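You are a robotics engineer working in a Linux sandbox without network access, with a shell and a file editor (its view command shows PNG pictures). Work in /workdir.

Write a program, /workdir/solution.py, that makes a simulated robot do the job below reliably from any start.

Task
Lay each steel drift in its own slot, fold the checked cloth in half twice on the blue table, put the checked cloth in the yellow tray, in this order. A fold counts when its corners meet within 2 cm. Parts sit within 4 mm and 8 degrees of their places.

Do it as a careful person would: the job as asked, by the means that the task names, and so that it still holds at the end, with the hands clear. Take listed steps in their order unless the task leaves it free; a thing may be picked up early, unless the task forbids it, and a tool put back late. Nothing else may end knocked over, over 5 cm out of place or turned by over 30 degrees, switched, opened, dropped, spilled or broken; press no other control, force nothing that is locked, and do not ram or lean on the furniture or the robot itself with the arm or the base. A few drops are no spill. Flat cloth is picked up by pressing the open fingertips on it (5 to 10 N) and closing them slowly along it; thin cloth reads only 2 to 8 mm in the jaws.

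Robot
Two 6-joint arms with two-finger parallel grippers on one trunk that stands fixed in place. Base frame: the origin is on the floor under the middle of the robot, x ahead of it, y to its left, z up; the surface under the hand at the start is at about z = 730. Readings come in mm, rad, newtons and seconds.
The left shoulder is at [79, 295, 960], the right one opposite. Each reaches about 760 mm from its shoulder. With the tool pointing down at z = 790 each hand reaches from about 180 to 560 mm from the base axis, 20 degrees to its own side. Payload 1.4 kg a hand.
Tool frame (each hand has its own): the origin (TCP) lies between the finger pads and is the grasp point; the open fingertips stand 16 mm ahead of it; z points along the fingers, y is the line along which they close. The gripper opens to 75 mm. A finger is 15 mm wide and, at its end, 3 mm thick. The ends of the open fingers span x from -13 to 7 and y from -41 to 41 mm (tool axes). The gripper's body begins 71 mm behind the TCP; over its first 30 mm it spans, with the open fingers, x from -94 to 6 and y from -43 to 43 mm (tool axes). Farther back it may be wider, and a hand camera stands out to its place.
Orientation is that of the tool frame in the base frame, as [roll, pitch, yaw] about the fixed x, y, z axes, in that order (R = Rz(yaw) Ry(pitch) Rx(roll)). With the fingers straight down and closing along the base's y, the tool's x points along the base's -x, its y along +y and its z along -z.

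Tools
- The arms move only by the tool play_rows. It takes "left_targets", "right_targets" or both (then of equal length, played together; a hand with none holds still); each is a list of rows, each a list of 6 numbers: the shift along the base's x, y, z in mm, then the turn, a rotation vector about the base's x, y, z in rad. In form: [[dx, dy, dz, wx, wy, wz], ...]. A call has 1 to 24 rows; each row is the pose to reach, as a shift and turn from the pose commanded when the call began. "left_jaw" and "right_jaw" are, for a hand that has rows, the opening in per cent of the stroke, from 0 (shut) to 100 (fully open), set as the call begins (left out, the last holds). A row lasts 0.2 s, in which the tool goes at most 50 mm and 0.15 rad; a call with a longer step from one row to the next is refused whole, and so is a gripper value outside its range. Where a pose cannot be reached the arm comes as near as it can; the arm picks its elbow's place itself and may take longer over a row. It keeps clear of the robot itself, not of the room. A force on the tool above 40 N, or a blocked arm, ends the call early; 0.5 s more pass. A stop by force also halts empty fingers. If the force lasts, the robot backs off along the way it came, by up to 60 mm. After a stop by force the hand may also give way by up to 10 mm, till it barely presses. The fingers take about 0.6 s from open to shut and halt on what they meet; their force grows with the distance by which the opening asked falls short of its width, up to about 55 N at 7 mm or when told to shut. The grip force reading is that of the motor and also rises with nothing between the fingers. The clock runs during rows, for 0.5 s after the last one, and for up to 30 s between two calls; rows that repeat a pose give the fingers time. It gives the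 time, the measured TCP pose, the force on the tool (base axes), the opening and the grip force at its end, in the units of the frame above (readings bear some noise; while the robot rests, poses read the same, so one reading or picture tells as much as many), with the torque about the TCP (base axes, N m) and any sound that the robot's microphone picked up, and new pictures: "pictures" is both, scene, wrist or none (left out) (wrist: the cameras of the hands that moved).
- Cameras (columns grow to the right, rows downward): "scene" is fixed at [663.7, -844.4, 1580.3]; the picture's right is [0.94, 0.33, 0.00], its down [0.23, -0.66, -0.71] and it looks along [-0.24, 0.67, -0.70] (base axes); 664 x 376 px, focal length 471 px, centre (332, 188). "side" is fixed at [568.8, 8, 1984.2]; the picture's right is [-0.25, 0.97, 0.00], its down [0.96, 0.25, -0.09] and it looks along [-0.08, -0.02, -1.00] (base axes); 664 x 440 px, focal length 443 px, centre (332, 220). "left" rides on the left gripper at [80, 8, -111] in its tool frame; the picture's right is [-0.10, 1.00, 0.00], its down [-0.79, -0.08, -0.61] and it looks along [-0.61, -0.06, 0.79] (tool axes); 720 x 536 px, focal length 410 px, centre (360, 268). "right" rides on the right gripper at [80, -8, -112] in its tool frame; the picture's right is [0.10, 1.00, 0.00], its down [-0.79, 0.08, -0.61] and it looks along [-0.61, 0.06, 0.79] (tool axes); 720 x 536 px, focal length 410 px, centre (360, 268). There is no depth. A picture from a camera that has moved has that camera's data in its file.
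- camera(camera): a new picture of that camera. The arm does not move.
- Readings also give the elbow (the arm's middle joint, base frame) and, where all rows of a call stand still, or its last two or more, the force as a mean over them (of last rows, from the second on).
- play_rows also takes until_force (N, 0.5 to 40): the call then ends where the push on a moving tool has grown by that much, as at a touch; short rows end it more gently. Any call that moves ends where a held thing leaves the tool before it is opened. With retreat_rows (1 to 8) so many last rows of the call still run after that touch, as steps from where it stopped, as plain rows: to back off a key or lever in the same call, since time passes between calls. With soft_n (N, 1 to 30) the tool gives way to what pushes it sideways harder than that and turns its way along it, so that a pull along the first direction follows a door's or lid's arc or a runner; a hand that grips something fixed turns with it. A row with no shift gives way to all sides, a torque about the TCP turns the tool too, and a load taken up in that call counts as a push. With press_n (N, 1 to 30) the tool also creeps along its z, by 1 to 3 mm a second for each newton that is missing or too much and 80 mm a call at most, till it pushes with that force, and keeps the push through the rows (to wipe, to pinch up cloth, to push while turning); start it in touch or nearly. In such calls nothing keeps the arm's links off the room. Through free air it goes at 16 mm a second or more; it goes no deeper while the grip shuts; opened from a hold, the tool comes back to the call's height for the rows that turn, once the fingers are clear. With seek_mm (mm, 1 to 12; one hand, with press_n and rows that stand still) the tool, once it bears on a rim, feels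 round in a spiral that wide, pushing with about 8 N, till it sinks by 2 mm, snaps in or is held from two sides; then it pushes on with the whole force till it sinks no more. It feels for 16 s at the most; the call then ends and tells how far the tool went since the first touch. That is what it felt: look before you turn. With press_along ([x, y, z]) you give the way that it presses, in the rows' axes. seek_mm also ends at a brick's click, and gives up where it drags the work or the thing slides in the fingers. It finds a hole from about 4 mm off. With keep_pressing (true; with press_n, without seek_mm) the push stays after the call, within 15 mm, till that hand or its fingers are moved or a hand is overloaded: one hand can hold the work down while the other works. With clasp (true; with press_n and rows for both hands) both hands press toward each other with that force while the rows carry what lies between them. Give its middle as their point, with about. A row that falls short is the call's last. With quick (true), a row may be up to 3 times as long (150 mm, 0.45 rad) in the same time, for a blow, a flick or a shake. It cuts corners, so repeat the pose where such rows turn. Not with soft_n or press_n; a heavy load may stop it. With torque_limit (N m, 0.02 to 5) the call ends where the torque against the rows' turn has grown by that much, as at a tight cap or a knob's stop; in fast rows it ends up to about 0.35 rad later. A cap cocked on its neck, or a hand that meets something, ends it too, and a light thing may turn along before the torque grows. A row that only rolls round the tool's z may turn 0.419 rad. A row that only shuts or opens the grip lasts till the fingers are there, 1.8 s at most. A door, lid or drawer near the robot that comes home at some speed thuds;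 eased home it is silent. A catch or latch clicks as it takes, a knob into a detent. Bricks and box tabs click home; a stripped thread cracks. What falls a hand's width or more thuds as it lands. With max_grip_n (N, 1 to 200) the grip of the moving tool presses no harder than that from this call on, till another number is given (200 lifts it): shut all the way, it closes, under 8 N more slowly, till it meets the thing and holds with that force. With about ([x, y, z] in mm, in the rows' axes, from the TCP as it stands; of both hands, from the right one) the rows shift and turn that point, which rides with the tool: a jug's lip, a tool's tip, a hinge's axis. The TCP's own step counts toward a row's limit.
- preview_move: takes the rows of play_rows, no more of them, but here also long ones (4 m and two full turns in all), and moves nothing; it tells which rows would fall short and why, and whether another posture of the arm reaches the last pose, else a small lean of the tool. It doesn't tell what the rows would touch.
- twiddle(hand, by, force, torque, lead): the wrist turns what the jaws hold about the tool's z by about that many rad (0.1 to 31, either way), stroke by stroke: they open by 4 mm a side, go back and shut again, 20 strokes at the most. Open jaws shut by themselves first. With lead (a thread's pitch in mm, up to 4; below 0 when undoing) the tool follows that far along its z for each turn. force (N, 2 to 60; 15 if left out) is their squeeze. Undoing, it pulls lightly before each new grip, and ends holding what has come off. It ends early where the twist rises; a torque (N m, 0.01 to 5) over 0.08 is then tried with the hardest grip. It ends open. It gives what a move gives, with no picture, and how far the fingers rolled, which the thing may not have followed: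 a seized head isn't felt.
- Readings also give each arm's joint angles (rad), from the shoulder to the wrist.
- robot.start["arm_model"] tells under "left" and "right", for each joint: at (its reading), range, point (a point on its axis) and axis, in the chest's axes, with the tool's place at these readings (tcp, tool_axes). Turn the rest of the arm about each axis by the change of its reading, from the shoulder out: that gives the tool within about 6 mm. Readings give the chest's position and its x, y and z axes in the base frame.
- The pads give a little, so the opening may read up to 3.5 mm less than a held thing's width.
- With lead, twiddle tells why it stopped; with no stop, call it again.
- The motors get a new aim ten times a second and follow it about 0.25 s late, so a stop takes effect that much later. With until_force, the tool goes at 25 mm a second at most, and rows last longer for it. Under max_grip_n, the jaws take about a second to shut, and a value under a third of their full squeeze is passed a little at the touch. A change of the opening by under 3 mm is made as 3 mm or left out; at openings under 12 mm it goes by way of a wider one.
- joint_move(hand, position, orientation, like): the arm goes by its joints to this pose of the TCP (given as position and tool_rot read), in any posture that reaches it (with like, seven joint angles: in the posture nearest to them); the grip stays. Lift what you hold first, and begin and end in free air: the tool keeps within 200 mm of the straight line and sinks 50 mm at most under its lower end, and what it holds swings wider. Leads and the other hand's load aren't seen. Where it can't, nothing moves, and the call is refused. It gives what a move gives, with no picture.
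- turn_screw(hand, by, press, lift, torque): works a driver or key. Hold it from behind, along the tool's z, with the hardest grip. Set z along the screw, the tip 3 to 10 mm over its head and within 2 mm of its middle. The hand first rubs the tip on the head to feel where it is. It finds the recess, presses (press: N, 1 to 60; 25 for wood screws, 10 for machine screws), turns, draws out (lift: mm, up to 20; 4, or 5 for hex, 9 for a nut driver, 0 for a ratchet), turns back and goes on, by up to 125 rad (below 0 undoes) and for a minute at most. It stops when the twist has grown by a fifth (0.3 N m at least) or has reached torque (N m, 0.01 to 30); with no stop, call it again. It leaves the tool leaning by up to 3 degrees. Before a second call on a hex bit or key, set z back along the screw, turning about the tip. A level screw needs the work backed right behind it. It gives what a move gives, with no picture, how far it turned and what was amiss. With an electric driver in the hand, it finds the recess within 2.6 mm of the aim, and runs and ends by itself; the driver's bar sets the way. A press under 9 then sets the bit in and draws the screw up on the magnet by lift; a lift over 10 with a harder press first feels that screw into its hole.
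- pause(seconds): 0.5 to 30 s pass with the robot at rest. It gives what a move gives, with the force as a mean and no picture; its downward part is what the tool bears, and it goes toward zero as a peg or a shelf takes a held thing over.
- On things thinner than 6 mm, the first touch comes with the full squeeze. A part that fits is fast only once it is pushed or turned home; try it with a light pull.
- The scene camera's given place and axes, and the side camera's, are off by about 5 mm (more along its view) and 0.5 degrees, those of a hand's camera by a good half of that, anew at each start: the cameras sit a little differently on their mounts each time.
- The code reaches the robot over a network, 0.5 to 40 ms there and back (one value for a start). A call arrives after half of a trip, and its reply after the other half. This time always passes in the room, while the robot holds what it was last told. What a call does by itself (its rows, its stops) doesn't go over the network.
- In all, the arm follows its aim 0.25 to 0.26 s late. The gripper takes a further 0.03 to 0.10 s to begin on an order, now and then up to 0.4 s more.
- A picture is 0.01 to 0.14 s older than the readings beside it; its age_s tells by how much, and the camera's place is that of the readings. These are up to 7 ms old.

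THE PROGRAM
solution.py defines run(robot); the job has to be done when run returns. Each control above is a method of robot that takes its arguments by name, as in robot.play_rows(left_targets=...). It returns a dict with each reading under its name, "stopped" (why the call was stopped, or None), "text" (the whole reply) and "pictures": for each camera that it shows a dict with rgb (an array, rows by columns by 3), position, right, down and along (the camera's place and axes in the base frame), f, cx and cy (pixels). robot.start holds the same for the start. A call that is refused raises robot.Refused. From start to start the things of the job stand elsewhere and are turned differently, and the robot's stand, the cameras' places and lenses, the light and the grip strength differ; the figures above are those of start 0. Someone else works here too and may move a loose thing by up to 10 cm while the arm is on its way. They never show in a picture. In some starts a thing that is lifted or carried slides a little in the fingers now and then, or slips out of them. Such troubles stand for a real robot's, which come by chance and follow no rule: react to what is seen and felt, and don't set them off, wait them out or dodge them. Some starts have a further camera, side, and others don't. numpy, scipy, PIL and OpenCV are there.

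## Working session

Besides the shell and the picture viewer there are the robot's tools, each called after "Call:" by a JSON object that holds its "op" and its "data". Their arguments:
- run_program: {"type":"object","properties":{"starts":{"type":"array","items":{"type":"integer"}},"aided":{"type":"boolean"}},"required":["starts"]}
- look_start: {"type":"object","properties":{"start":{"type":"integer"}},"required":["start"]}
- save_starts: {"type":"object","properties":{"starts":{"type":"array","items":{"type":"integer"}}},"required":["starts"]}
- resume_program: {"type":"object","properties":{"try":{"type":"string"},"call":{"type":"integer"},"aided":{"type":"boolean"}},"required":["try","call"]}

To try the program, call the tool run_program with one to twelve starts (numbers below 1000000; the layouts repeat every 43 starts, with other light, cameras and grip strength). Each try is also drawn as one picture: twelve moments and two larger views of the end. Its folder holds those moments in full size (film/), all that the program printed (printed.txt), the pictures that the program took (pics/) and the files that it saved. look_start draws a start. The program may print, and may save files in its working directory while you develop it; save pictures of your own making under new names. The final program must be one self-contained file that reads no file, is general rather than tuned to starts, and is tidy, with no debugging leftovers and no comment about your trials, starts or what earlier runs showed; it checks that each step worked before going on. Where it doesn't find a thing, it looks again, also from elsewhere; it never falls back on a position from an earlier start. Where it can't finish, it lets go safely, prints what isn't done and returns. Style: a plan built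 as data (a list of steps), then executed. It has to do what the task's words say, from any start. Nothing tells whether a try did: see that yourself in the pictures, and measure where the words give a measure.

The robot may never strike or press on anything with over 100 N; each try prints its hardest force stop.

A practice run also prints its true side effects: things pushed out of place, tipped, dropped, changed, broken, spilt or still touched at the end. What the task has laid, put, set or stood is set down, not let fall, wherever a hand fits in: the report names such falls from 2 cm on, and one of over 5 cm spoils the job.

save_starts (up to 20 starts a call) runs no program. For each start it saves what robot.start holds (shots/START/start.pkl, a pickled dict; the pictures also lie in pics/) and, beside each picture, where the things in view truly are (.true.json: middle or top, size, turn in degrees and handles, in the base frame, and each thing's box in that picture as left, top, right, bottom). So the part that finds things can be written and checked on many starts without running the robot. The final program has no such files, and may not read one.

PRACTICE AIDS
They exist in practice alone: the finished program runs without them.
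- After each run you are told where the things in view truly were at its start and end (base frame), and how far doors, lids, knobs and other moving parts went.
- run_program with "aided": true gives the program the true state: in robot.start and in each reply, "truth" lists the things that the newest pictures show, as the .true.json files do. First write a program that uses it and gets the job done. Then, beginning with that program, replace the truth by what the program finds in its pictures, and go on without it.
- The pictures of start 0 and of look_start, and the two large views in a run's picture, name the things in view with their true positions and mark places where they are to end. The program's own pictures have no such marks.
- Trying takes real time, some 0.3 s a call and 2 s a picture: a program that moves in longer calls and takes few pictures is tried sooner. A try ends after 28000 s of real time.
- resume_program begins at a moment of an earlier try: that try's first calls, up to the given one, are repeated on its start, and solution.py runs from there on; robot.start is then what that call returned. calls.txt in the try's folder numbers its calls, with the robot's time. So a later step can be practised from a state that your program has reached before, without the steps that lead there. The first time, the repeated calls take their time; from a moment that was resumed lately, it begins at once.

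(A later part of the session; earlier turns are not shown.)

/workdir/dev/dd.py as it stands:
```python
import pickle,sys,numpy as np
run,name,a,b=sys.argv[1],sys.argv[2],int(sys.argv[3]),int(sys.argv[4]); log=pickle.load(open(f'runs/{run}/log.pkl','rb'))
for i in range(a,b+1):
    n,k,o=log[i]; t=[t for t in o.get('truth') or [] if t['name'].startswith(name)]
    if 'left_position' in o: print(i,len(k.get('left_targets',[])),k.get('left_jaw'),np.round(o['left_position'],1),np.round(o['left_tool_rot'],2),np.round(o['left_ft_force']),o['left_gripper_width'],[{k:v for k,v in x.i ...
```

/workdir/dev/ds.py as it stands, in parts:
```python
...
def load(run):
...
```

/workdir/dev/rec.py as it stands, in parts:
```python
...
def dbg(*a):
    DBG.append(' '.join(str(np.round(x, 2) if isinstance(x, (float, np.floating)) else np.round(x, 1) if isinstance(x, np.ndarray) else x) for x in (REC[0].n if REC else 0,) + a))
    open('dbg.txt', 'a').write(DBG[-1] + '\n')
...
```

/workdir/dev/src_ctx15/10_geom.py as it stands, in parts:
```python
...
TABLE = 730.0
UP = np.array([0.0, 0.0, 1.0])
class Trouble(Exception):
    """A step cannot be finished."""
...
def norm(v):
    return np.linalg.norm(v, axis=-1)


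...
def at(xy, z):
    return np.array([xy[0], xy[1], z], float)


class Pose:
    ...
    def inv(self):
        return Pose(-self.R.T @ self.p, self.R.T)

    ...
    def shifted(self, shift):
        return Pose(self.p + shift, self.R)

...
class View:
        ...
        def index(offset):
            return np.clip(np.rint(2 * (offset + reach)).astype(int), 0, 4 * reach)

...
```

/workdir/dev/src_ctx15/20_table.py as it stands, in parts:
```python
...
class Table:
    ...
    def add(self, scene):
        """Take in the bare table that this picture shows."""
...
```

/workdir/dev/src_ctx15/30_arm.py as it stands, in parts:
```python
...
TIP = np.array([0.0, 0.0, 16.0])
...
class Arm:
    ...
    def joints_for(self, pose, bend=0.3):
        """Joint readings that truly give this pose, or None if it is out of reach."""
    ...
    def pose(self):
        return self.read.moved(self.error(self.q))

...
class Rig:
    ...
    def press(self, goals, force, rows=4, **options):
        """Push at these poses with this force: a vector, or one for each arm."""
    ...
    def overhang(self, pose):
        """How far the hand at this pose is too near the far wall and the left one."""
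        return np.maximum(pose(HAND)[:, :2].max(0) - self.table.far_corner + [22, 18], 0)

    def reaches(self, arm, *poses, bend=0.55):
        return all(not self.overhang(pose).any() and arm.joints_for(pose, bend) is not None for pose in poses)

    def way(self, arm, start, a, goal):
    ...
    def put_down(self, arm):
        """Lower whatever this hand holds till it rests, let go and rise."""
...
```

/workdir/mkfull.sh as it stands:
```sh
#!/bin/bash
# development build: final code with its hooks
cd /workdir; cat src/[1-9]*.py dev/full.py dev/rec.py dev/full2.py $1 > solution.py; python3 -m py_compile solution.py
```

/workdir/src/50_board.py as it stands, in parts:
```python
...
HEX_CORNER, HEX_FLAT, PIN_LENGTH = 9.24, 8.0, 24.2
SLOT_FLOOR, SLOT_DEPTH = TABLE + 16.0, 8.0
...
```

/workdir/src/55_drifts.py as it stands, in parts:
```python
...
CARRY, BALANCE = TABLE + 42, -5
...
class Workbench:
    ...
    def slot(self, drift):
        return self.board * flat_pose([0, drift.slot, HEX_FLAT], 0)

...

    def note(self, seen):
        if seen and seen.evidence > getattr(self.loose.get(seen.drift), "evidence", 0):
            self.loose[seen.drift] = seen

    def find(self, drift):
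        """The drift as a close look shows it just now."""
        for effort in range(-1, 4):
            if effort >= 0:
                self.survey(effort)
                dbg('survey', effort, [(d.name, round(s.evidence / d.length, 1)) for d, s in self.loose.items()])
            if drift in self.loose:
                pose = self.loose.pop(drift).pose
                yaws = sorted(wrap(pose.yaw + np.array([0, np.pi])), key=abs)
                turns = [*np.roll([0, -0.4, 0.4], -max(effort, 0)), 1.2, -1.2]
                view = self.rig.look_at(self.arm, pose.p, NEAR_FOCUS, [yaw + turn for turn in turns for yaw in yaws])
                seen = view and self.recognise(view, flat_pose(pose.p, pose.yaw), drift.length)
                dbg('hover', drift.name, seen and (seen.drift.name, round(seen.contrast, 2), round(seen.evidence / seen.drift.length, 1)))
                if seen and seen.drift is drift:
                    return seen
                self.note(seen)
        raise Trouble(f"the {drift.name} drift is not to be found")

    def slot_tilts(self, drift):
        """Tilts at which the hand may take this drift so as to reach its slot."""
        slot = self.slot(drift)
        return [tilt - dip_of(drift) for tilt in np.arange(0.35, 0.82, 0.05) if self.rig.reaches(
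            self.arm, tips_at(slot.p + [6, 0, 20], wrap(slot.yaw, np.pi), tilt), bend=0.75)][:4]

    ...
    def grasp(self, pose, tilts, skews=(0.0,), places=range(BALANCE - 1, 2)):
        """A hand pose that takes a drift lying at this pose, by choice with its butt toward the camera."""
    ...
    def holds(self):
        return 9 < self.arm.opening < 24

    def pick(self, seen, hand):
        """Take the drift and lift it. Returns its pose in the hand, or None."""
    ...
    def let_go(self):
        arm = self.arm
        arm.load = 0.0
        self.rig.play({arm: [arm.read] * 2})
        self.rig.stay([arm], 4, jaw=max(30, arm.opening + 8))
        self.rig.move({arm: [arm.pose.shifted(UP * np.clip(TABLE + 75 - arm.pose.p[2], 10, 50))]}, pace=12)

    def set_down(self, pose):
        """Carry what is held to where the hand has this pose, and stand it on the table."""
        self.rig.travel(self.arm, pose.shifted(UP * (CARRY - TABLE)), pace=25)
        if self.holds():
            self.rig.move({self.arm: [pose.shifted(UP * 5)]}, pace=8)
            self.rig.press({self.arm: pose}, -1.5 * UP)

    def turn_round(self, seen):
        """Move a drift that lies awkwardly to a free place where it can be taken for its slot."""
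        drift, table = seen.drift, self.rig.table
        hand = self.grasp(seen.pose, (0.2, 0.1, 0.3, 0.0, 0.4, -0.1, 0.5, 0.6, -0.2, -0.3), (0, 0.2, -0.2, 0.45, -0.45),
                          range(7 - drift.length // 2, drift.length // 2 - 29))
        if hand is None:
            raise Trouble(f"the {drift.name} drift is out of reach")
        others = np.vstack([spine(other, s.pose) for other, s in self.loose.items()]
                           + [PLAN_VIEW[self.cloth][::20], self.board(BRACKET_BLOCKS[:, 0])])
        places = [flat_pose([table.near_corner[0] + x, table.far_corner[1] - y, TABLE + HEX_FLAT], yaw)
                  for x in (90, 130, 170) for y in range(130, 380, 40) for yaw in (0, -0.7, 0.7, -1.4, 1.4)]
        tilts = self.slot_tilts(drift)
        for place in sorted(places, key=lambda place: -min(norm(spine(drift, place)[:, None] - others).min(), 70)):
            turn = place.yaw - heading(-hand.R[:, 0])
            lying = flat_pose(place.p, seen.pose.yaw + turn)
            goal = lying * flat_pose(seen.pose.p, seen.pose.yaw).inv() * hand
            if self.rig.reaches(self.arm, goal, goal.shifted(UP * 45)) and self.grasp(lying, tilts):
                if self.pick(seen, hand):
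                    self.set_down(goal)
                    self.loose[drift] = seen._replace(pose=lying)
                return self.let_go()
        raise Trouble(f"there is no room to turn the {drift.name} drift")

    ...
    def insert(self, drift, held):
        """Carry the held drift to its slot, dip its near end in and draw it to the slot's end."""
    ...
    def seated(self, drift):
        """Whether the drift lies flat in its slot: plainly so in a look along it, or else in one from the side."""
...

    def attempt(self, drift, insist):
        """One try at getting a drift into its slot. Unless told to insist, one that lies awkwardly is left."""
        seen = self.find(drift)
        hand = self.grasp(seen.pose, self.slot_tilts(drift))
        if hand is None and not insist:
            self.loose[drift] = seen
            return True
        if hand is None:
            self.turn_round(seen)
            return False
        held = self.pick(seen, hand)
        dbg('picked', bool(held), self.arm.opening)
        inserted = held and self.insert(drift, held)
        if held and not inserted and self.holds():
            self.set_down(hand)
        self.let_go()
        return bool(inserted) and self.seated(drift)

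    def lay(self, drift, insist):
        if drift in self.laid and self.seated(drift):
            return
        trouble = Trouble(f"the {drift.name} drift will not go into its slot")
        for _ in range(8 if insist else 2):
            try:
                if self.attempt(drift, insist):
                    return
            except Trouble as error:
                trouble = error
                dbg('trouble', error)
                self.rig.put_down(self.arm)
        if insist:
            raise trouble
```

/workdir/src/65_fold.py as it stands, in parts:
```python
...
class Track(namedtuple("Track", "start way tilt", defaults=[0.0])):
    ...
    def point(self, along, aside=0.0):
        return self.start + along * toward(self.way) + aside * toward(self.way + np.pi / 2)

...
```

```bash
cd /workdir; for r in 249 223; do echo == $r; grep -E "tiny|T " runs/117_start$r/dbg.txt | cut -c1-180 | head -24; done; python3 dev/dd.py 117_start249 tiny 225 232; python3 dev/dd.py 117_start249 tiny 552 562;  python3 dev/dd.py 117_start223 tiny 320 345
```

```text
== 249
34 survey 0 [('medium', np.float64(1.7)), ('long', np.float64(1.1)), ('short', np.float64(1.4)), ('stubby', np.float64(1.2)), ('tiny', np.float64(1.4))]
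36 T inject long -34 
60 survey 0 [('long', np.float64(1.0)), ('medium', np.float64(1.7)), ('short', np.float64(1.4)), ('stubby', np.float64(1.3)), ('tiny', np.float64(1.4))]
123 T unseat stubby
133 survey 0 [('medium', np.float64(1.7)), ('tiny', np.float64(1.4))]
145 survey 1 [('medium', np.float64(1.3)), ('tiny', np.float64(1.5))]
161 survey 2 [('medium', np.float64(1.6)), ('tiny', np.float64(1.3))]
177 survey 3 [('medium', np.float64(1.6)), ('tiny', np.float64(1.4))]
179 hover tiny ('tiny', np.float32(0.63), np.float64(1.5))
179 T inject tiny -13 
198 survey 0 [('medium', np.float64(1.6)), ('tiny', np.float64(1.5))]
200 hover tiny ('tiny', np.float32(0.63), np.float64(1.5))
207 ins tiny 0.64 True [ 0.   0.1 -0.  -0.2  0.1 -0.2]
217 seated tiny 0.67 0.67 [-1.6  0.1 -0. ] -0.0
217 T unseat tiny
217 step 6 lay the tiny drift if it lies handy
257 T unseat short
295 survey 0 [('short', np.float64(1.6)), ('stubby', np.float64(0.7)), ('tiny', np.float64(0.7))]
326 survey 0 [('stubby', np.float64(1.5)), ('tiny', np.float64(0.9))]
346 survey 0 [('stubby', np.float64(1.6)), ('tiny', np.float64(1.0))]
387 survey 0 [('tiny', np.float64(1.0)), ('stubby', np.float64(1.6))]
406 survey 0 [('stubby', np.float64(1.6)), ('tiny', np.float64(1.0))]
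431 hover tiny ('tiny', np.float32(0.57), np.float64(1.0))
451 survey 0 [('tiny', np.float64(0.8))]
== 223
32 survey 0 [('long', np.float64(1.6)), ('medium', np.float64(1.4)), ('short', np.float64(1.2)), ('stubby', np.float64(1.3)), ('tiny', np.float64(1.4))]
34 T inject long 16 blind
60 T inject medium -33 
80 survey 0 [('medium', np.float64(1.6)), ('short', np.float64(1.0)), ('stubby', np.float64(1.3)), ('tiny', np.float64(1.7)), ('long', np.float64(1.6))]
143 hover tiny ('tiny', np.float32(0.53), np.float64(1.0))
153 ins tiny 0.59 True [ 0.1  0.1 -0.7 -0.2 -0.4  0.1]
163 seated tiny 0.72 0.72 [-1.5 -0.   0. ] 0.0
163 step 6 lay the tiny drift if it lies handy
231 T unseat stubby
320 seated tiny 0.7 0.7 [-1.5 -0.1  0. ] -0.01
320 T unseat tiny
322 hover tiny ('tiny', np.float32(0.66), np.float64(1.6))
339 survey 0 [('tiny', np.float64(1.0))]
341 hover tiny ('tiny', np.float32(0.56), np.float64(0.9))
357 survey 0 [('tiny', np.float64(0.9))]
359 hover tiny None
371 survey 1 [('tiny', np.float64(1.6))]
373 hover tiny None
389 survey 2 [('tiny', np.float64(1.0))]
389 hover tiny None
405 survey 3 [('tiny', np.float64(0.8))]
407 hover tiny None
407 trouble the tiny drift is not to be found
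415 survey 0 [('tiny', np.float64(1.0))]
225 4 None [240.4 356.5 750.2] [3.11 0.02 2.27] [ 0. -0.  2.] 39.6 [{'centre': [529.0, 244.0, 754.0], 'yaw': 0.0, 'tilt': 60, 'foot_top_z': [742.0, 765.0]}] 
226 5 None [241.8 355.9 746.5] [3.11 0.02 2.27] [0. 0. 3.] 39.6 [{'centre': [529.0, 244.0, 754.0], 'yaw': 0.0, 'tilt': 60, 'foot_top_z': [742.0, 765.0]}] 
227 5 0.0 [241.8 356.4 746.4] [3.11 0.02 2.27] [-0. -0.  2.] 17.2 [{'centre': [529.0, 244.0, 754.0], 'yaw': 0.0, 'tilt': 60, 'foot_top_z': [742.0, 765.0]}] 
228 4 None [242.1 356.1 789.6] [3.1  0.02 2.26] [-0.  0. -3.] 17.2 [{'centre': [529.0, 244.0, 754.0], 'yaw': 0.0, 'tilt': 60, 'foot_top_z': [742.0, 765.0]}] 
229 9 None [305.6 472.8 787.7] [ 3.11  0.04 -3.12] [-2. -2. -2.] 17.2 [{'centre': [529.0, 244.0, 754.0], 'yaw': 0.0, 'tilt': 60, 'foot_top_z': [742.0, 765.0]}] 
230 6 None [306.4 471.3 751.3] [ 3.11  0.04 -3.11] [-0.  0. -1.] 17.2 [{'centre': [529.0, 244.0, 754.0], 'yaw': 0.0, 'tilt': 60, 'foot_top_z': [742.0, 765.0]}] 
231 5 None [305.6 471.4 746.7] [ 3.11  0.04 -3.11] [-1.  0.  1.] 17.2 [{'centre': [529.0, 244.0, 754.0], 'yaw': 0.0, 'tilt': 60, 'foot_top_z': [742.0, 765.0]}] 
232 2 None [305.7 471.5 746.9] [ 3.11  0.04 -3.11] [-0. -0. -0.] 17.2 [{'centre': [529.0, 244.0, 754.0], 'yaw': 0.0, 'tilt': 60, 'foot_top_z': [742.0, 765.0]}] 
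552 1 None [494.5 259.7 851.2] [3.14 0.15 2.74] [-1.  0.  0.] 74.6 [{'centre': [529.0, 244.0, 754.0], 'yaw': 0.0, 'tilt': 60, 'foot_top_z': [742.0, 765.0]}] 
553 6 53.333333333333336 [516.2 243.7 799.4] [-3.13  0.15  3.14] [0. 1. 1.] 39.6 [{'centre': [529.0, 244.0, 754.0], 'yaw': 0.0, 'tilt': 60, 'foot_top_z': [742.0, 765.0]}] 
554 2 None [512.5 243.5 793.1] [-3.13  0.13  3.14] [-2.  0.  0.] 39.6 [{'centre': [529.0, 244.0, 754.0], 'yaw': 0.0, 'tilt': 60, 'foot_top_z': [742.0, 765.0]}] 
555 2 None [519.  242.4 799. ] [-3.13  0.16  3.14] [ 4. -1. -1.] 39.6 [{'centre': [529.0, 244.0, 754.0], 'yaw': 0.0, 'tilt': 60, 'foot_top_z': [742.0, 765.0]}] 
556 5 None [515.4 242.1 781.9] [-3.13  0.15  3.13] [-2. -1. -0.] 39.6 [{'centre': [529.0, 244.0, 754.0], 'yaw': 0.0, 'tilt': 60, 'foot_top_z': [742.0, 765.0]}] 
557 2 None [514.2 243.6 772.3] [-3.13  0.14  3.14] [-1. -1.  0.] 39.6 [{'centre': [529.0, 244.0, 754.0], 'yaw': 0.0, 'tilt': 60, 'foot_top_z': [742.0, 765.0]}] 
558 2 None [517.5 242.7 775.3] [-3.13  0.15  3.14] [ 2. -1. -1.] 39.6 [{'centre': [529.0, 244.0, 754.0], 'yaw': 0.0, 'tilt': 60, 'foot_top_z': [742.0, 765.0]}] 
559 2 None [514.8 243.3 775. ] [-3.13  0.14  3.14] [ 0. -1.  0.] 39.6 [{'centre': [529.0, 244.0, 754.0], 'yaw': 0.0, 'tilt': 60, 'foot_top_z': [742.0, 765.0]}] 
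560 5 0.0 [517.9 242.3 784.3] [-3.12  0.16  3.14] [0. 1. 0.] 0.0 [{'centre': [529.0, 243.0, 754.0], 'yaw': -1.0, 'tilt': 60, 'foot_top_z': [742.0, 765.0]}] 
561 2 None [517.9 242.  784.6] [-3.12  0.16  3.14] [ 2. -0. -0.] 0.0 [{'centre': [529.0, 243.0, 754.0], 'yaw': -1.0, 'tilt': 60, 'foot_top_z': [742.0, 765.0]}] 
562 4 40.0 [517.9 242.1 784.6] [-3.12  0.16  3.14] [ 0. -0. -0.] 30.0 [{'centre': [529.0, 243.0, 754.0], 'yaw': -1.0, 'tilt': 60, 'foot_top_z': [742.0, 765.0]}] 
320 1 None [578.5 194.5 827.6] [3.1  0.33 3.13] [-2.  0.  0.] 75.0 [{'centre': [629.0, 194.0, 754.0], 'yaw': 0.0, 'tilt': 0, 'foot_top_z': [746.0, 762.0]}] 
321 1 100.0 [575.4 195.7 826.8] [3.09 0.32 3.14] [ 3. -1.  1.] 75.0 [{'centre': [629.0, 194.0, 754.0], 'yaw': 0.0, 'tilt': 0, 'foot_top_z': [746.0, 762.0]}] 
322 1 None [575.2 195.5 826.5] [3.1  0.32 3.14] [0. 0. 0.] 75.0 [{'centre': [629.0, 194.0, 754.0], 'yaw': 0.0, 'tilt': 0, 'foot_top_z': [746.0, 762.0]}] 
323 4 53.333333333333336 [613.4 196.  788.6] [3.09 0.36 3.14] [-4.  2.  1.] 40.0 [{'centre': [629.0, 194.0, 754.0], 'yaw': 0.0, 'tilt': 0, 'foot_top_z': [746.0, 762.0]}] 
324 1 None [612.8 196.4 776.7] [3.1  0.37 3.14] [-5.  0.  0.] 40.0 [{'centre': [629.0, 194.0, 754.0], 'yaw': 0.0, 'tilt': 0, 'foot_top_z': [746.0, 762.0]}] 
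325 2 None [615.2 195.5 771.3] [3.1  0.38 3.13] [1. 0. 1.] 40.0 [{'centre': [629.0, 194.0, 754.0], 'yaw': 0.0, 'tilt': 0, 'foot_top_z': [746.0, 762.0]}] 
326 2 None [610.6 196.6 763.2] [3.1  0.35 3.14] [-1.  0.  0.] 40.0 [{'centre': [629.0, 194.0, 754.0], 'yaw': 0.0, 'tilt': 0, 'foot_top_z': [746.0, 762.0]}] 
327 2 None [608.7 196.1 761.8] [3.1  0.36 3.14] [0. 1. 0.] 40.0 [{'centre': [629.0, 194.0, 754.0], 'yaw': 0.0, 'tilt': 0, 'foot_top_z': [746.0, 762.0]}] 
328 5 0.0 [609.5 195.9 762.3] [3.1  0.36 3.14] [-2. -0. -0.] 27.9 [{'centre': [629.0, 194.0, 754.0], 'yaw': 0.0, 'tilt': 0, 'foot_top_z': [746.0, 762.0]}] 
329 2 None [609.1 196.2 762.1] [3.1  0.36 3.14] [-1. -0.  1.] 27.9 [{'centre': [629.0, 194.0, 754.0], 'yaw': 0.0, 'tilt': 0, 'foot_top_z': [746.0, 762.0]}] 
330 4 47.86666666666667 [608.7 196.3 762.2] [3.1  0.36 3.14] [ 0. -1.  0.] 35.9 [{'centre': [629.0, 194.0, 754.0], 'yaw': 0.0, 'tilt': 0, 'foot_top_z': [746.0, 762.0]}] 
331 4 None [608.8 196.8 796.9] [3.1  0.35 3.14] [-1.  1. -1.] 35.9 [{'centre': [629.0, 194.0, 754.0], 'yaw': 0.0, 'tilt': 0, 'foot_top_z': [746.0, 762.0]}] 
332 10 100.0 [447.  368.7 946.9] [ 3.12  0.   -3.14] [-1.  0. -1.] 74.8 [{'centre': [629.0, 194.0, 754.0], 'yaw': 0.0, 'tilt': 0, 'foot_top_z': [746.0, 762.0]}] 
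333 1 None [447.1 368.7 946.9] [ 3.12  0.   -3.14] [-1.  1. -1.] 74.8 [{'centre': [629.0, 194.0, 754.0], 'yaw': 0.0, 'tilt': 0, 'foot_top_z': [746.0, 762.0]}] 
334 6 100.0 [305.4 376.3 950.2] [ 3.13  0.01 -3.14] [2. 1. 1.] 74.8 [{'centre': [629.0, 194.0, 754.0], 'yaw': 0.0, 'tilt': 0, 'foot_top_z': [746.0, 762.0]}] 
335 1 None [305.1 376.2 950. ] [ 3.13  0.   -3.14] [0. 0. 1.] 74.8 [{'centre': [629.0, 194.0, 754.0], 'yaw': 0.0, 'tilt': 0, 'foot_top_z': [746.0, 762.0]}] 
336 6 100.0 [304.6 227.6 948. ] [3.09 0.01 3.14] [-2.  0. -2.] 74.8 [{'centre': [629.0, 194.0, 754.0], 'yaw': 0.0, 'tilt': 0, 'foot_top_z': [746.0, 762.0]}] 
337 1 None [305.  227.4 947.7] [3.09 0.   3.14] [-2. -0. -1.] 74.8 [{'centre': [629.0, 194.0, 754.0], 'yaw': 0.0, 'tilt': 0, 'foot_top_z': [746.0, 762.0]}] 
338 6 100.0 [450.2 214.2 950.6] [ 3.1   0.02 -3.14] [-2.  0. -1.] 74.8 [{'centre': [629.0, 194.0, 754.0], 'yaw': 0.0, 'tilt': 0, 'foot_top_z': [746.0, 762.0]}] 
339 1 None [451.3 213.9 950.8] [ 3.1   0.02 -3.14] [-1.  0.  0.] 74.8 [{'centre': [629.0, 194.0, 754.0], 'yaw': 0.0, 'tilt': 0, 'foot_top_z': [746.0, 762.0]}] 
340 10 100.0 [556.  396.7 818.9] [ 3.12  0.2  -3.09] [-4. -1.  1.] 74.8 [{'centre': [629.0, 194.0, 754.0], 'yaw': 0.0, 'tilt': 0, 'foot_top_z': [746.0, 762.0]}] 
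341 1 None [556.9 396.7 819.3] [ 3.13  0.2  -3.09] [-2. -0.  0.] 74.8 [{'centre': [629.0, 194.0, 754.0], 'yaw': 0.0, 'tilt': 0, 'foot_top_z': [746.0, 762.0]}] 
342 6 53.333333333333336 [617.4 412.2 758.5] [ 3.13  0.35 -3.06] [-3. -0.  1.] 39.8 [{'centre': [629.0, 194.0, 754.0], 'yaw': 0.0, 'tilt': 0, 'foot_top_z': [746.0, 762.0]}] 
343 2 None [623.1 413.3 764.5] [ 3.12  0.39 -3.06] [-1. -1.  0.] 39.8 [{'centre': [629.0, 194.0, 754.0], 'yaw': 0.0, 'tilt': 0, 'foot_top_z': [746.0, 762.0]}] 
344 2 None [620.2 412.4 766.1] [ 3.13  0.36 -3.06] [1. 1. 1.] 39.8 [{'centre': [629.0, 194.0, 754.0], 'yaw': 0.0, 'tilt': 0, 'foot_top_z': [746.0, 762.0]}] 
345 3 None [624.1 415.3 755.1] [ 3.12  0.39 -3.06] [-2.  0.  3.] 39.8 [{'centre': [629.0, 194.0, 754.0], 'yaw': 0.0, 'tilt': 0, 'foot_top_z': [746.0, 762.0]}] 
```

```bash
cd /workdir; grep -E "stubby|T |trouble" runs/117_start230/dbg.txt | cut -c1-180 | head -30; python3 - <<'E'
import pickle
log=pickle.load(open('runs/117_start230/log.pkl','rb'))
last=None
for i,(n,k,o) in enumerate(log):
    t=[t for t in o.get('truth') or [] if t['name'].startswith('stubby')]
    if t and (t[0]['centre'],t[0]['yaw'])!=last:
        last=(t[0]['centre'],t[0]['yaw']); print(i,last)
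print([ (t['name'],t.get('centre') or t.get('top'),t.get('yaw')) for t in log[0][2]['truth']])
E
cat src/20_table.py
```

```text
32 survey 0 [('long', np.float64(1.7)), ('medium', np.float64(1.4)), ('short', np.float64(1.5)), ('stubby', np.float64(1.1)), ('tiny', np.float64(1.6))]
72 T unseat medium
76 T inject short -28 
100 survey 0 [('short', np.float64(1.4)), ('tiny', np.float64(1.8)), ('stubby', np.float64(1.2)), ('medium', np.float64(1.8))]
123 hover stubby ('stubby', np.float32(0.57), np.float64(1.2))
123 step 5 lay the stubby drift if it lies handy
163 survey 0 [('stubby', np.float64(1.2)), ('medium', np.float64(1.7))]
184 survey 0 [('stubby', np.float64(1.2)), ('medium', np.float64(1.7))]
211 hover stubby ('stubby', np.float32(0.53), np.float64(1.2))
211 trouble the stubby drift is out of reach
219 survey 0 [('stubby', np.float64(1.2))]
221 hover stubby ('stubby', np.float32(0.52), np.float64(1.1))
221 trouble the stubby drift is out of reach
229 survey 0 [('stubby', np.float64(1.2))]
231 hover stubby ('stubby', np.float32(0.54), np.float64(1.1))
231 trouble the stubby drift is out of reach
239 survey 0 [('stubby', np.float64(1.2))]
241 hover stubby ('stubby', np.float32(0.55), np.float64(1.1))
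241 trouble the stubby drift is out of reach
249 survey 0 [('stubby', np.float64(1.2))]
251 hover stubby ('stubby', np.float32(0.55), np.float64(1.1))
251 trouble the stubby drift is out of reach
259 survey 0 [('stubby', np.float64(1.1))]
261 hover stubby ('stubby', np.float32(0.53), np.float64(1.1))
261 trouble the stubby drift is out of reach
269 survey 0 [('stubby', np.float64(1.2))]
271 hover stubby ('stubby', np.float32(0.57), np.float64(1.2))
271 trouble the stubby drift is out of reach
279 survey 0 [('stubby', np.float64(1.1))]
281 hover stubby ('stubby', np.float32(0.57), np.float64(1.1))
0 ([552.0, 370.0, 738.0], -169.0)
[('long drift', [309.0, 207.0, 738.0], -90.0), ('medium drift', [432.0, 151.0, 738.0], 84.0), ('short drift', [485.0, 90.0, 738.0], -90.0), ('stubby drift', [552.0, 370.0, 738.0], -169.0), ('tiny drift', [386.0, 50.0, 738.0], -167.0), ('checked cloth', [574.0, -138.0, 731.0], None), ('blue table', [595.0, -65.0, 730.0], -90.0), ('yellow tray', [439.0, -448.0, 734.0], -93.0)]


# ---------------------------------------------------------------- the table top as a reference

CELL = 2.0
PLAN_VIEW = np.dstack(np.meshgrid(np.arange(120, 980, CELL), np.arange(-700, 700, CELL), TABLE,
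                                  indexing="ij")).astype(np.float32)
TABLE_SIZE = np.array([580.0, 1000.0])


def cell_of(points):
    """Column and row in the plan view."""
    return ((np.asarray(points)[..., :2] - PLAN_VIEW[0, 0, :2]) / CELL)[..., ::-1]


def point_of(cells):
    return np.asarray(cells, float)[..., ::-1] * CELL + PLAN_VIEW[0, 0, :2]


def warmth(log):
    """Red against blue: shows the table's stains and ignores shadows."""
    return log[..., 0] - log[..., 2]


def smooth_part(view, scale):
    """Pixels away from sharp edges, and so from the things on the table."""
    light = blur(view.log.mean(2), scale)
    slope = np.hypot(cv2.Sobel(light, cv2.CV_32F, 1, 0), cv2.Sobel(light, cv2.CV_32F, 0, 1)) / 8
    sharp = cv2.morphologyEx((slope > 0.035).astype(np.uint8), cv2.MORPH_CLOSE, disk(round(5 * scale)))
    return ((cv2.dilate(sharp, disk(round(2 * scale))) | view.hidden) == 0).astype(np.float32)


def shift_of_stains(slope, ray):
    """How the tint seen along each ray answers to a shift and turn of the camera."""
    slope = np.c_[slope, -(slope * ray[:, :2]).sum(1) / ray[:, 2]]
    return np.c_[slope, np.cross(ray, slope)]


Fix = namedtuple("Fix", "pose covariance agreement scene_tilt")


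class Table:
    """The table top as the scene camera shows it. Hand cameras are located against its stains."""

    def __init__(self, scene):
        self.eye = scene.pose
        tint = sample(warmth(scene.log), scene.project(PLAN_VIEW))
        xs, ys = PLAN_VIEW[:, 0, 0], PLAN_VIEW[0, :, 1]
        far = self.wall(xs, np.median(tint[:, abs(ys) < 300], 1), 740)
        self.far_corner = np.array([far, self.wall(ys, np.median(tint[abs(xs - far + 80) < 60], 0), 380)])
        self.near_corner = self.far_corner - TABLE_SIZE
        self.top = self.holds(PLAN_VIEW, 12)
        self.tint = np.median(tint[self.top & (PLAN_VIEW[..., 1] > -250)])
        self.sum, self.weight = np.zeros_like(tint), np.zeros_like(tint)
        self.add(scene)

    @staticmethod
    def wall(places, tint, beyond):
        rise = gaussian_filter1d(tint, 2, order=1)
        return places[np.argmax(rise * (places > beyond))]

    def holds(self, points, margin=0.0):
        xy = np.asarray(points)[..., :2]
        return ((xy > self.near_corner + margin) & (xy < self.far_corner - margin)).all(-1)

    def add(self, scene):
        """Take in the bare table that this picture shows."""
        uv = scene.project(PLAN_VIEW)
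        tint, light = sample(warmth(scene.log), uv), sample(scene.log.mean(2), uv)
        other = (blur(tint, 1.5) > self.tint + 0.3) | (light < np.median(light[self.top]) - 0.6)
        other = cv2.morphologyEx(other.astype(np.uint8), cv2.MORPH_OPEN, disk(2))
        other = cv2.dilate(cv2.morphologyEx(other, cv2.MORPH_CLOSE, disk(8)), disk(4))
        bare = self.top & (other == 0) & (sample(smooth_part(scene, 0.6), uv) > 0.9)
        _, labels, stats, _ = cv2.connectedComponentsWithStats(bare.astype(np.uint8))
        bare &= stats[labels, cv2.CC_STAT_AREA] > 400
        self.sum += tint * bare
        self.weight += bare

    def locate(self, view, sigma):
        """The camera pose at which the picture agrees with the table, or None."""
        tint, usable = blur(warmth(view.log), 1.2), smooth_part(view, 1.4)
        seen = np.argwhere(sample(usable, view.project(PLAN_VIEW[::8, ::8])) * self.weight[::8, ::8]) * 8
        if len(seen) < 30:
            return None
        low, high = np.maximum(seen.min(0) - 24, 0), seen.max(0) + 24
        box = np.s_[low[0]:high[0], low[1]:high[1]]
        points, known = PLAN_VIEW[box], self.weight[box] > 0
        stains = self.sum[box] / np.maximum(self.weight[box], 1)
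        prior = np.diag(1 / np.asarray(sigma, float) ** 2)
        x = np.zeros(6)
        for scale in [8] * 5 * int(sigma[0] > 8) + [4, 4, 4, 2, 2, 1, 1, 1]:
            pose = view.pose.moved(x)
            uv = view.seen_from(pose).project(points)
            ray = points - pose.p.astype(np.float32)
            both = (known & (sample(usable, uv) > 0.9) & (-ray[..., 2] > 0.35 * norm(ray))).astype(np.float32)

            def shrink(image):
                return cv2.resize(image, None, fx=1 / scale, fy=1 / scale, interpolation=cv2.INTER_AREA)

            weight = shrink(both)
            use = weight > 0.5
            if use.sum() < 25:
                return None
            a, b = (shrink(image * both) / (weight + 1e-6) for image in (sample(tint, uv), stains))
            fine_a, fine_b = masked_blur(a, weight, 1.2), masked_blur(b, weight, 1.2)
            a, b = fine_a - masked_blur(a, weight, 6), fine_b - masked_blur(b, weight, 6)
            gain = np.median(abs(b[use])) / (np.median(abs(a[use])) + 1e-9)
            error = a * gain - b
            local = masked_blur(error ** 2, weight, 2.5)[use]
            noise = np.median(local) + 1e-9
            fit = 1 / (1 + (local / noise / 2) ** 2)
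            slope = np.stack(np.gradient((fine_a * gain + fine_b) / 2, CELL * scale), -1)[use]
            ray = shrink(ray)[use]
            jac = shift_of_stains(slope, ray)
            trust = fit / noise / 25
            information = jac.T @ (jac * trust[:, None]) + prior
            x = x + np.linalg.solve(information, jac.T @ (error[use] * trust) - prior @ x)
        a, b = a[use], b[use]
        agreement = (fit * a * b).sum() / np.sqrt((fit * a * a).sum() * (fit * b * b).sum() + 1e-18)
        covariance = np.linalg.inv(information)
        tilt = -shift_of_stains(slope, ray + pose.p - self.eye.p)[:, 3:5]
        tilt = np.c_[tilt, error[use]]
        tilt -= jac @ np.linalg.solve(information - 0.99 * prior, jac.T @ (tilt * trust[:, None]))
        return Fix(view.pose.moved(x), covariance, agreement, tilt[:, :2].T @ (tilt * trust[:, None]))
```

```bash
cd /workdir; for d in runs/*; do s=${d##*start}; if [ $((s % 43)) -eq 15 ] && [ -f $d/dbg.txt ]; then echo == $d; grep -E "hover stubby|trouble|FAILED|seated stubby" $d/dbg.txt | cut -c1-120 | head -4; python3 - <<E
import pickle
log=pickle.load(open('$d/log.pkl','rb'))
last=None
for i,(n,k,o) in enumerate(log):
    t=[t for t in o.get('truth') or [] if t['name'].startswith('stubby')]
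    if t and (t[0]['centre'],t[0]['yaw'])!=last and t[0]['centre'][2]<740:
        last=(t[0]['centre'],t[0]['yaw']); print(i,last)
E
fi; done 2>&1 | tail -50; ls shots | head -50 | tr '\n' ' '
```

```text
122 hover stubby ('stubby', np.float32(0.61), np.float64(1.3))
137 hover stubby ('stubby', np.float32(0.59), np.float64(1.2))
154 seated stubby 0.66 0.66 [-1.9 -0.2  0. ]
0 ([552.0, 370.0, 738.0], -169.0)
132 ([400.0, 309.0, 738.0], -180.0)
== runs/090_start15
96 hover stubby ('stubby', np.float32(0.59), np.float64(1.3))
122 hover stubby ('stubby', np.float32(0.61), np.float64(1.3))
137 hover stubby ('stubby', np.float32(0.6), np.float64(1.2))
153 seated stubby 0.67 0.67 [-2.  -0.4 -0. ]
0 ([552.0, 370.0, 738.0], -169.0)
128 ([552.0, 370.0, 738.0], -168.0)
132 ([400.0, 309.0, 738.0], -180.0)
141 ([400.0, 309.0, 738.0], 180.0)
== runs/091_start15
== runs/095_start15
100 hover stubby ('stubby', np.float32(0.6), np.float64(1.3))
126 hover stubby ('stubby', np.float32(0.6), np.float64(1.3))
141 hover stubby ('stubby', np.float32(0.61), np.float64(1.2))
159 seated stubby 0.66 0.66 [-1.7 -0.1  0. ]
0 ([552.0, 370.0, 738.0], -169.0)
135 ([400.0, 309.0, 739.0], -180.0)
136 ([402.0, 309.0, 738.0], -180.0)
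== runs/100_start15
99 hover stubby ('stubby', np.float32(0.61), np.float64(1.3))
127 hover stubby ('stubby', np.float32(0.6), np.float64(1.3))
142 hover stubby ('stubby', np.float32(0.6), np.float64(1.2))
160 seated stubby 0.68 0.68 [-1.5 -1.  -0. ]
0 ([552.0, 370.0, 738.0], -169.0)
133 ([552.0, 372.0, 738.0], -168.0)
137 ([404.0, 309.0, 738.0], -180.0)
== runs/108_start144
91 hover stubby ('stubby', np.float32(0.58), np.float64(1.2))
109 seated stubby 0.58 0.62 [ 0.5 -0.7  0. ]
111 seated stubby 0.68 0.68 [-0.1 -0.3  0. ]
139 seated stubby 0.59 0.62 [-0.4 -0.7  0. ]
0 ([552.0, 370.0, 738.0], -169.0)
97 ([552.0, 371.0, 738.0], -169.0)
== runs/116_start230
80 trouble the long drift is not to be found
138 trouble the long drift is not to be found
245 hover stubby ('stubby', np.float32(0.56), np.float64(1.3))
327 trouble the long drift is not to be found
0 ([552.0, 370.0, 738.0], -169.0)
== runs/117_start230
123 hover stubby ('stubby', np.float32(0.57), np.float64(1.2))
211 hover stubby ('stubby', np.float32(0.53), np.float64(1.2))
211 trouble the stubby drift is out of reach
221 hover stubby ('stubby', np.float32(0.52), np.float64(1.1))
0 ([552.0, 370.0, 738.0], -169.0)
0 1 10 11 12 13 14 15 16 17 18 19 2 20 21 22 23 24 25 26 27 28 29 3 30 31 32 33 34 35 36 37 38 39 4 40 41 42 43 44 45 46 47 48 49 5 50 51 52 53 
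```

```bash
cd /workdir; diff dev/src_ctx15/55_drifts.py src/55_drifts.py | head -150
```

```text
6c6
< CARRY = TABLE + 42
---
> CARRY, BALANCE = TABLE + 42, -5
25a26,32
> def without_checks(view):
>     """The picture's red alone, in which the cloth looks plain."""
>     view = copy.copy(view)
>     view.log = view.log[..., [0, 0, 0]]
>     return view
> 
> 
31c38
<         self.loose, self.laid = {}, []
---
>         self.loose, self.laid, self.taken_afresh = {}, [], None
73a81,82
>         if bar.p[2] < SLOT_FLOOR and sample(np.float32(self.cloth), cell_of(bar.p[None, :2]))[0] > 0:
>             view = without_checks(view)
97,101c106,112
<         for allowed, z, solids in ((top & ~self.cloth, TABLE, box), (on_board, SLOT_FLOOR + 4, BRACKET_BLOCKS),
<                                    (self.cloth & (effort > 0), TABLE + 1, box)):
<             for bar, length in spot_bars([self.without_board(view, solids) for view in views], allowed, z + HEX_FLAT):
<                 if len(self.loose) + len(self.laid) == len(DRIFTS) and all(
<                         seen.evidence > seen.drift.length for seen in self.loose.values()):
---
>         on_cloth = cv2.dilate(np.uint8(self.cloth), disk(12)) > 0
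>         bare = [self.without_board(view, box) for view in views]
>         zones = [(bare, top & ~self.cloth, TABLE), ([without_checks(view) for view in bare], on_cloth, TABLE + 1),
>                  ([self.without_board(view, BRACKET_BLOCKS) for view in views], on_board, SLOT_FLOOR + 4)]
>         for pictures, allowed, z in zones:
>             for bar, length in spot_bars(pictures, allowed, z + HEX_FLAT, self.missing()):
>                 if not self.missing():
106a118,122
>     def missing(self):
>         """The drifts that are neither laid nor seen beyond doubt."""
>         return [drift for drift in DRIFTS
>                 if drift not in self.laid and (drift not in self.loose or self.loose[drift].evidence < drift.length)]
> 
120,121c136,137
<                 view = self.rig.look_at(self.arm, pose.p, NEAR_FOCUS,
<                                         [yaw + turn for turn in (0, -0.4, 0.4, 1.2, -1.2) for yaw in yaws])
---
>                 turns = [*np.roll([0, -0.4, 0.4], -max(effort, 0)), 1.2, -1.2]
>                 view = self.rig.look_at(self.arm, pose.p, NEAR_FOCUS, [yaw + turn for turn in turns for yaw in yaws])
135c151,165
<     def grasp(self, pose, tilts, skews=(0.0,)):
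---
>     def grip_point(self, pose, places):
>         """Where the fingertips go for a drift at this pose: beside one of these places along it, by choice the one
>         that balances it, and clear of the brackets. None if these bar them all."""
>         if pose.p[2] < SLOT_FLOOR:
>             point = pose([BALANCE, 0, 0])
>             return at(point, max(point[2] - HEX_FLAT, TABLE))
>         walls = pose.inv()(self.board(BRACKET_EDGES.reshape(-1, 3)))[:, :2]
>         for along in sorted(places, key=lambda along: abs(along - BALANCE)):
>             point, barred = pose([along, 0, 0]), (abs(walls - [along, 0]) < [14, 22]).all(1).any()
>             height = max(point[2] - HEX_FLAT, SLOT_FLOOR + SLOT_DEPTH * barred) + 1.5
>             if height < point[2] - 3:
>                 return at(point, height)
>         return None
> 
>     def grasp(self, pose, tilts, skews=(0.0,), places=range(BALANCE - 1, 2)):
137,143c167,171
<         point = pose([-5, 0, 0])
<         for skew in skews:
<             for yaw in pose.yaw + skew + np.array([0, np.pi]):
<                 for tilt in tilts:
<                     hand = tips_at(at(point, max(point[2] - HEX_FLAT, TABLE) + 6 * abs(np.sin(tilt))), yaw, tilt)
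<                     if self.rig.reaches(self.arm, hand, hand.shifted(UP * 45)):
<                         return hand
---
>         point = self.grip_point(pose, places)
>         for skew, turn, tilt in itertools.product(skews, (0, np.pi), tilts if point is not None else ()):
>             hand = tips_at(point + UP * 6 * abs(np.sin(tilt)), pose.yaw + skew + turn, tilt)
>             if self.rig.reaches(self.arm, hand, hand.shifted(UP * 45)):
>                 return hand
167c195,198
<         rig.press({arm: hand}, -1.5 * UP)
---
>         if seen.pose.p[2] < SLOT_FLOOR:
>             rig.press({arm: hand}, -1.5 * UP)
>         else:
>             rig.settle({arm: hand}, 1.2)
201c232,233
<         hand = self.grasp(seen.pose, (0.2, 0.1, 0.3, 0.0, 0.4, -0.1, 0.5, 0.6, -0.2, -0.3), (0, 0.2, -0.2, 0.45, -0.45))
---
>         hand = self.grasp(seen.pose, (0.2, 0.1, 0.3, 0.0, 0.4, -0.1, 0.5, 0.6, -0.2, -0.3), (0, 0.2, -0.2, 0.45, -0.45),
>                           range(7 - drift.length // 2, drift.length // 2 - 29))
219a252,266
>     def in_hand(self, view, drift, held, spread):
>         """The held drift in this picture: about where it was taken, unless it plainly fits better along its line."""
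>         taken = self.arm.pose * held
> 
>         def fit(along):
>             return max((fit_drift(view, drift, taken * Pose([along, 0, 0], rot([roll, 0, 0])),
>                                   [3, 0.5, 1.5, 0.1, 0.04, 0.01], spread) for roll in (0, np.pi / 6)),
>                        key=lambda seen: seen.evidence)
> 
>         fits = [fit(0)]
>         if fits[0].contrast < 0.5 and drift is not self.taken_afresh:
>             fits += map(fit, np.arange(-drift.length / 2, drift.length / 2, 7))
>             dbg('wide', fits[0].contrast, [(int(taken.inv()(o.pose.p)[0]), round(float(o.contrast), 2)) for o in sorted(fits, key=lambda o: -o.contrast)[:4]])
>         return max(fits, key=lambda seen: seen.contrast - 0.15 * (norm(seen.pose.p - taken.p) > 10))
> 
240,242c287
<             seen = max((fit_drift(view, drift, arm.pose * held * Pose([0, 0, 0], rot([roll, 0, 0])),
<                                   [3, 0.5, 1.5, 0.1, 0.04, 0.01], spread) for roll in (0, np.pi / 6)),
<                        key=lambda sighting: sighting.evidence)
---
>             seen = self.in_hand(view, drift, held, spread)
244a290,292
>             if seen.contrast > 0.42 and norm(seen.pose.p - (arm.pose * held).p) > 10:
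>                 self.taken_afresh = drift
>                 return False
248a297
>         self.taken_afresh = None
252,253c301,303
<         for along, pull, weight in ((4, 0, 2), (-1.4, 4, 1.5), (-1.4, 5, 0.5)):
<             if self.holds():
---
>         for along, pull, weight in ((4, 0, 2), (-1.4, 4, 1.5), (-1.4, 5.5, 0.5), (-1.4, 8, 1), (-1.4, 11, 1)):
>             dbg('pull', pull, ahead * slot.inv()((arm.pose * held).p)[0])
>             if self.holds() and (pull < 10 or ahead * slot.inv()((arm.pose * held).p)[0] > -1.4):
258c308
<         """Whether a look at its slot shows the drift lying flat in it."""
---
>         """Whether the drift lies flat in its slot: plainly so in a look along it, or else in one from the side."""
261c311,312
<         for yaws in ((0, -0.4, 0.4), (0.5, -0.5, 0)):
---
>         best = None
>         for yaws, least, lead in (((0, -0.4, 0.4), 0.62, 0.025), ((1.1, -1.1, 0.8, -0.8, 0.5, -0.5, 0), 0.5, 0.05)):
269,271c320,322
<             flat, best = (max(some, key=lambda sighting: sighting.contrast) for some in (fits[:2], fits))
<             dbg('seated', drift.name, flat.contrast, best.contrast, slot.inv()(flat.pose.p))
<             if not self.steel(view, best):
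---
>             flat, likeliest = (max(some, key=lambda seen: seen.contrast) for some in (fits[:2], fits))
>             dbg('seated', drift.name, flat.contrast, likeliest.contrast, slot.inv()(flat.pose.p), heading(-self.arm.pose.R[:, 0]))
>             if not best and not self.steel(view, likeliest):
273c324,325
<             if flat.contrast > max(0.55, best.contrast - 0.03) and norm(flat.pose.p - slot.p) < 3.2:
---
>             best = best or likeliest
>             if flat.contrast > max(least, likeliest.contrast - lead) and norm(flat.pose.p - slot.p) < 3.2:
276c328
<         if slot and best.contrast > 0.5:
---
>         if best and best.contrast > 0.5:
```

```bash
cd /workdir; cp -r src dev/src_ctx16; python3 - <<'E'
import re
p='src/55_drifts.py'; s=open(p).read()
def rep(a,b):
    global s
    assert s.count(a)==1,(s.count(a),a); s=s.replace(a,b)
rep("""        self.loose, self.laid, self.taken_afresh = {}, [], None
""","""        self.loose, self.laid, self.offered, self.missed = {}, [], set(), []
        self.taken_afresh = None
""")
rep("""        self.taken_afresh = None
        self.board = self.cloth = None""","""        self.board = self.cloth = self.taken_afresh = None""")
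rep("""    def note(self, seen):
        if seen and seen.evidence > getattr(self.loose.get(seen.drift), "evidence", 0):
            self.loose[seen.drift] = seen
""","""    def note(self, seen):
        \"\"\"Keep the best sighting of each drift; one counts less where the fingers have found nothing before.\"\"\"
        if seen:
            evidence = seen.evidence * 0.7 ** sum(norm(seen.pose.p - place) < 15 for place in self.missed)
            if evidence > getattr(self.loose.get(seen.drift), "evidence", 0):
                self.loose[seen.drift] = seen._replace(evidence=evidence)
""")
rep("""        for effort in range(-1, 4):
""","""        for effort in (-1, *np.roll(range(4), -(len(self.missed) // 2))):
""")
rep("""            height = max(point[2] - HEX_FLAT, SLOT_FLOOR + SLOT_DEPTH * barred) + 1.5
            if height < point[2] - 3:
                return at(point, height)
""","""            height = max(point[2] - HEX_FLAT, SLOT_FLOOR + (SLOT_DEPTH + 1.5) * barred)
            if height < point[2] - 3:
                return at(point + [0 if barred else CREEP, 0, 0], height)
""")
rep("CARRY, BALANCE = TABLE + 42, -5","CARRY, BALANCE, CREEP = TABLE + 42, -5, 4")
rep("""            if self.rig.reaches(self.arm, hand, hand.shifted(UP * 45)):
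                return hand
""","""            if self.rig.reaches(self.arm, hand, hand.shifted(UP * 45), slack=9):
                return hand
""")
rep("""        if seen.pose.p[2] < SLOT_FLOOR:
            rig.press({arm: hand}, -1.5 * UP)
        else:
""","""        if hand(TIP)[2] < SLOT_FLOOR + SLOT_DEPTH + 1.5:
            rig.press({arm: hand}, -1.5 * UP)
        else:
""")
rep("""        for along, pull, weight in ((4, 0, 2), (-1.4, 4, 1.5), (-1.4, 5.5, 0.5), (-1.4, 8, 1), (-1.4, 11, 1)):
            dbg('pull', pull, ahead * slot.inv()((arm.pose * held).p)[0])
            if self.holds() and (pull < 10 or ahead * slot.inv()((arm.pose * held).p)[0] > -1.4):
""","""        self.offered.add(drift)
        for along, pull, weight in ((4, 0, 2), (-1.4, 4, 1.5), (-1.4, 5.5, 0.5), (-1.4, 8, 1)):
            if self.holds():
""")
a=s.index("    def attempt(self"); s=s[:a]+'''    def attempt(self, drift, insist):
        """One try at getting a drift into its slot. False if it lies awkwardly and may be left for later."""
        seen = self.find(drift)
        hand = self.grasp(seen.pose, self.slot_tilts(drift))
        if hand is None:
            self.turn_round(seen) if insist else self.note(seen)
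            return insist
        held = self.pick(seen, hand)
        dbg('picked', bool(held), self.arm.opening)
        if not held:
            self.missed.append(seen.pose.p)
        elif not self.insert(drift, held) and self.holds():
            self.set_down(hand)
        self.let_go()
        return True

    def lay(self, drift, insist):
        trouble, self.missed = Trouble(f"the {drift.name} drift will not go into its slot"), []
        for tries_left in range(8 if insist else 2, -1, -1):
            if drift in self.offered and self.seated(drift):
                return
            try:
                if not tries_left or not self.attempt(drift, insist):
                    break
            except Trouble as error:
                trouble = error
                dbg('trouble', error)
                self.rig.put_down(self.arm)
        if insist:
            raise trouble
'''
s=s.replace("""        if hand is None:
            self.turn_round(seen) if insist else self.note(seen)
            return insist
""","""        if hand is None:
            (self.turn_round if insist else self.note)(seen)
            return insist
""")
open(p,'w').write(s)
p='src/30_arm.py'; s=open(p).read()
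rep("""    def reaches(self, arm, *poses, bend=0.55):
        return all(not self.overhang(pose).any() and arm.joints_for(pose, bend) is not None for pose in poses)
""","""    def reaches(self, arm, *poses, bend=0.55, slack=0):
        \"\"\"Whether these poses are in reach and off the walls; half shut fingers leave some slack at the left one.\"\"\"
        return all((self.overhang(pose) <= [0, slack]).all() and arm.joints_for(pose, bend) is not None for pose in poses)
""")
open(p,'w').write(s)
E
cat dev/full.py dev/full2.py | head -120
```

```text
import traceback
job = run
_plan_for = plan_for
def plan_for(rig):
    plan = _plan_for(rig); C = plan[-2][1].__self__; out = []
    def wrapd(i, f):
        def g(*a):
            f(*a)
            if i >= 12: dump_rig(rig, f'step{i}.pkl'); pickle.dump((C.tray and tuple(C.tray), C.cloth and tuple(C.cloth)), open(f'state{i}.pkl', 'wb'))
            if i == 1: dbg('board', C.bench.board.p, C.bench.board.yaw)
        return g
    return [(s[0], wrapd(i, s[1]), *s[2:]) for i, s in enumerate(plan) if i not in SKIP]
SKIP = ()
def go(R):
    job(R)
    print(*[l.replace(' T ', ' ')[:300] for l in DBG if ' T ' in l], sep=' | ')
```

```bash
cd /workdir; ./mkfull.sh; cat dev/rec.py | head -80
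```

```text
import pickle, time
np.set_printoptions(suppress=True, precision=2, linewidth=200)
class Rec:
    def __init__(s, robot):
        s.r = robot; s.start = robot.start; s.Refused = robot.Refused; s.log = [('start', {}, robot.start)]; s.truth = {}; s.note(robot.start)
    def note(s, o):
        for t in o.get('truth') or []: s.truth[t['name']] = t
        s.last = o
    def __getattr__(s, name):
        def f(**k):
            o = getattr(s.r, name)(**k); s.log.append((name, k, o)); s.note(o)
            odd = o.get('stopped') or ('REACH' if 'out of reach' in o['text'] and 'out of reach' not in s.log[-2][2]['text'] else None)
            if odd:
                dbg('odd', odd[:110]); s.odd = vars(s).get('odd', 0) + 1
                if s.odd < 4: print(' ', len(s.log) - 1, odd.replace('stopped in row', '')[:62])
            return o
        return f
    def save(s): pickle.dump(s.log, open('log.pkl', 'wb'))
    @property
    def n(s): return len(s.log) - 1
DEG = np.array([1, 1, 1, 57.3, 57.3, 57.3])
import os
def dump_rig(rig, name='rig.pkl'):
    def enc(o):
        if isinstance(o, Pose): return ('Pose', o.p, o.R)
        if isinstance(o, (list, tuple)): return [enc(x) for x in o]
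        return o
    pickle.dump([{k: enc(v) for k, v in vars(o).items()} for o in rig.arms + [rig.table]], open(name, 'wb'))
def load_rig(R, path):
    def dec(o):
        if isinstance(o, tuple): return Pose(*o[1:])
        if isinstance(o, list): return [dec(x) for x in o]
        return o
    objs = [object.__new__(c) for c in (Arm, Arm, Table)]
    for o, d in zip(objs, pickle.load(open(path, 'rb'))): vars(o).update({k: dec(v) for k, v in d.items()})
    for o in objs[:2]: o.aim_known = getattr(o, 'aim_known', True)
    rig = object.__new__(Rig); rig.robot = R; rig.left, rig.right = rig.arms = objs[:2]; rig.table = objs[2]; rig.pictures = {}
    return rig
def ticket(name):
    for i in range(1000):
        try: os.mkdir(f'/workdir/dev/tickets/{name}_{i}'); return i
        except FileExistsError: pass
def run(robot):
    R = Rec(robot)
    try: go(R)
    finally: R.save()
DBG = []
def dbg(*a):
    DBG.append(' '.join(str(np.round(x, 2) if isinstance(x, (float, np.floating)) else np.round(x, 1) if isinstance(x, np.ndarray) else x) for x in (REC[0].n if REC else 0,) + a))
    open('dbg.txt', 'a').write(DBG[-1] + '\n')
REC = []
def run(robot):
    R = Rec(robot); REC.append(R)
    try: go(R)
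    finally: R.save()

def truth(tag, rig, pictures='both'):
    R = REC[0]
    if not R.truth: return
    rig.stay(rig.arms, 1, pictures=pictures); t = R.truth['checked cloth']; c = np.array(t['own_corners'])
    dbg('T', tag, ' '.join(','.join(str(int(v)) for v in p) for p in np.r_[c[:1] - [0, 0, 731], c[1:] - at(c[0], 731)]), 'top', t.get('top_z'), 'pairs', int(norm(c[0] - c[3])), int(norm(c[1] - c[2])), 'all', int(norm(c[:, None] - c).max()), 'jaws', *[a.opening for a in rig.arms])
def resume(R, run, name):
    rig = load_rig(R, f'/workdir/runs/{run}/{name}.pkl'); l = [l for l in open(f'/workdir/runs/{run}/dbg.txt') if ' board ' in l][0]
    v = np.array(re.findall(r'[-\d.]+', l.split('board')[1]), float); R.truth.setdefault('x', 0)
    open('dbg.txt', 'a').write(l); return rig, Laundry(rig, flat_pose(v[:3], v[3]))
def corners(rig, N, t):
    rig.stay(rig.arms, 1, pictures='scene'); c = np.array(REC[0].truth['checked cloth']['own_corners']) - at(N, 731)
    return (c @ rot(UP * t)).round().astype(int)
def catch_up(rig, run, first, last):
    log = pickle.load(open(f'/workdir/runs/{run}/log.pkl', 'rb'))
    for n, k, o in log[first + 1:last + 1]:
        if n != 'play_rows': continue
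        for a in rig.arms:
            a.take(o)
            if a.name + '_targets' in k: a.aim = a.read if o['stopped'] or 'out of reach' in o['text'] else a.aim.moved(np.array(k[a.name + '_targets'][-1]))

def which(R, pattern):
    import glob
```

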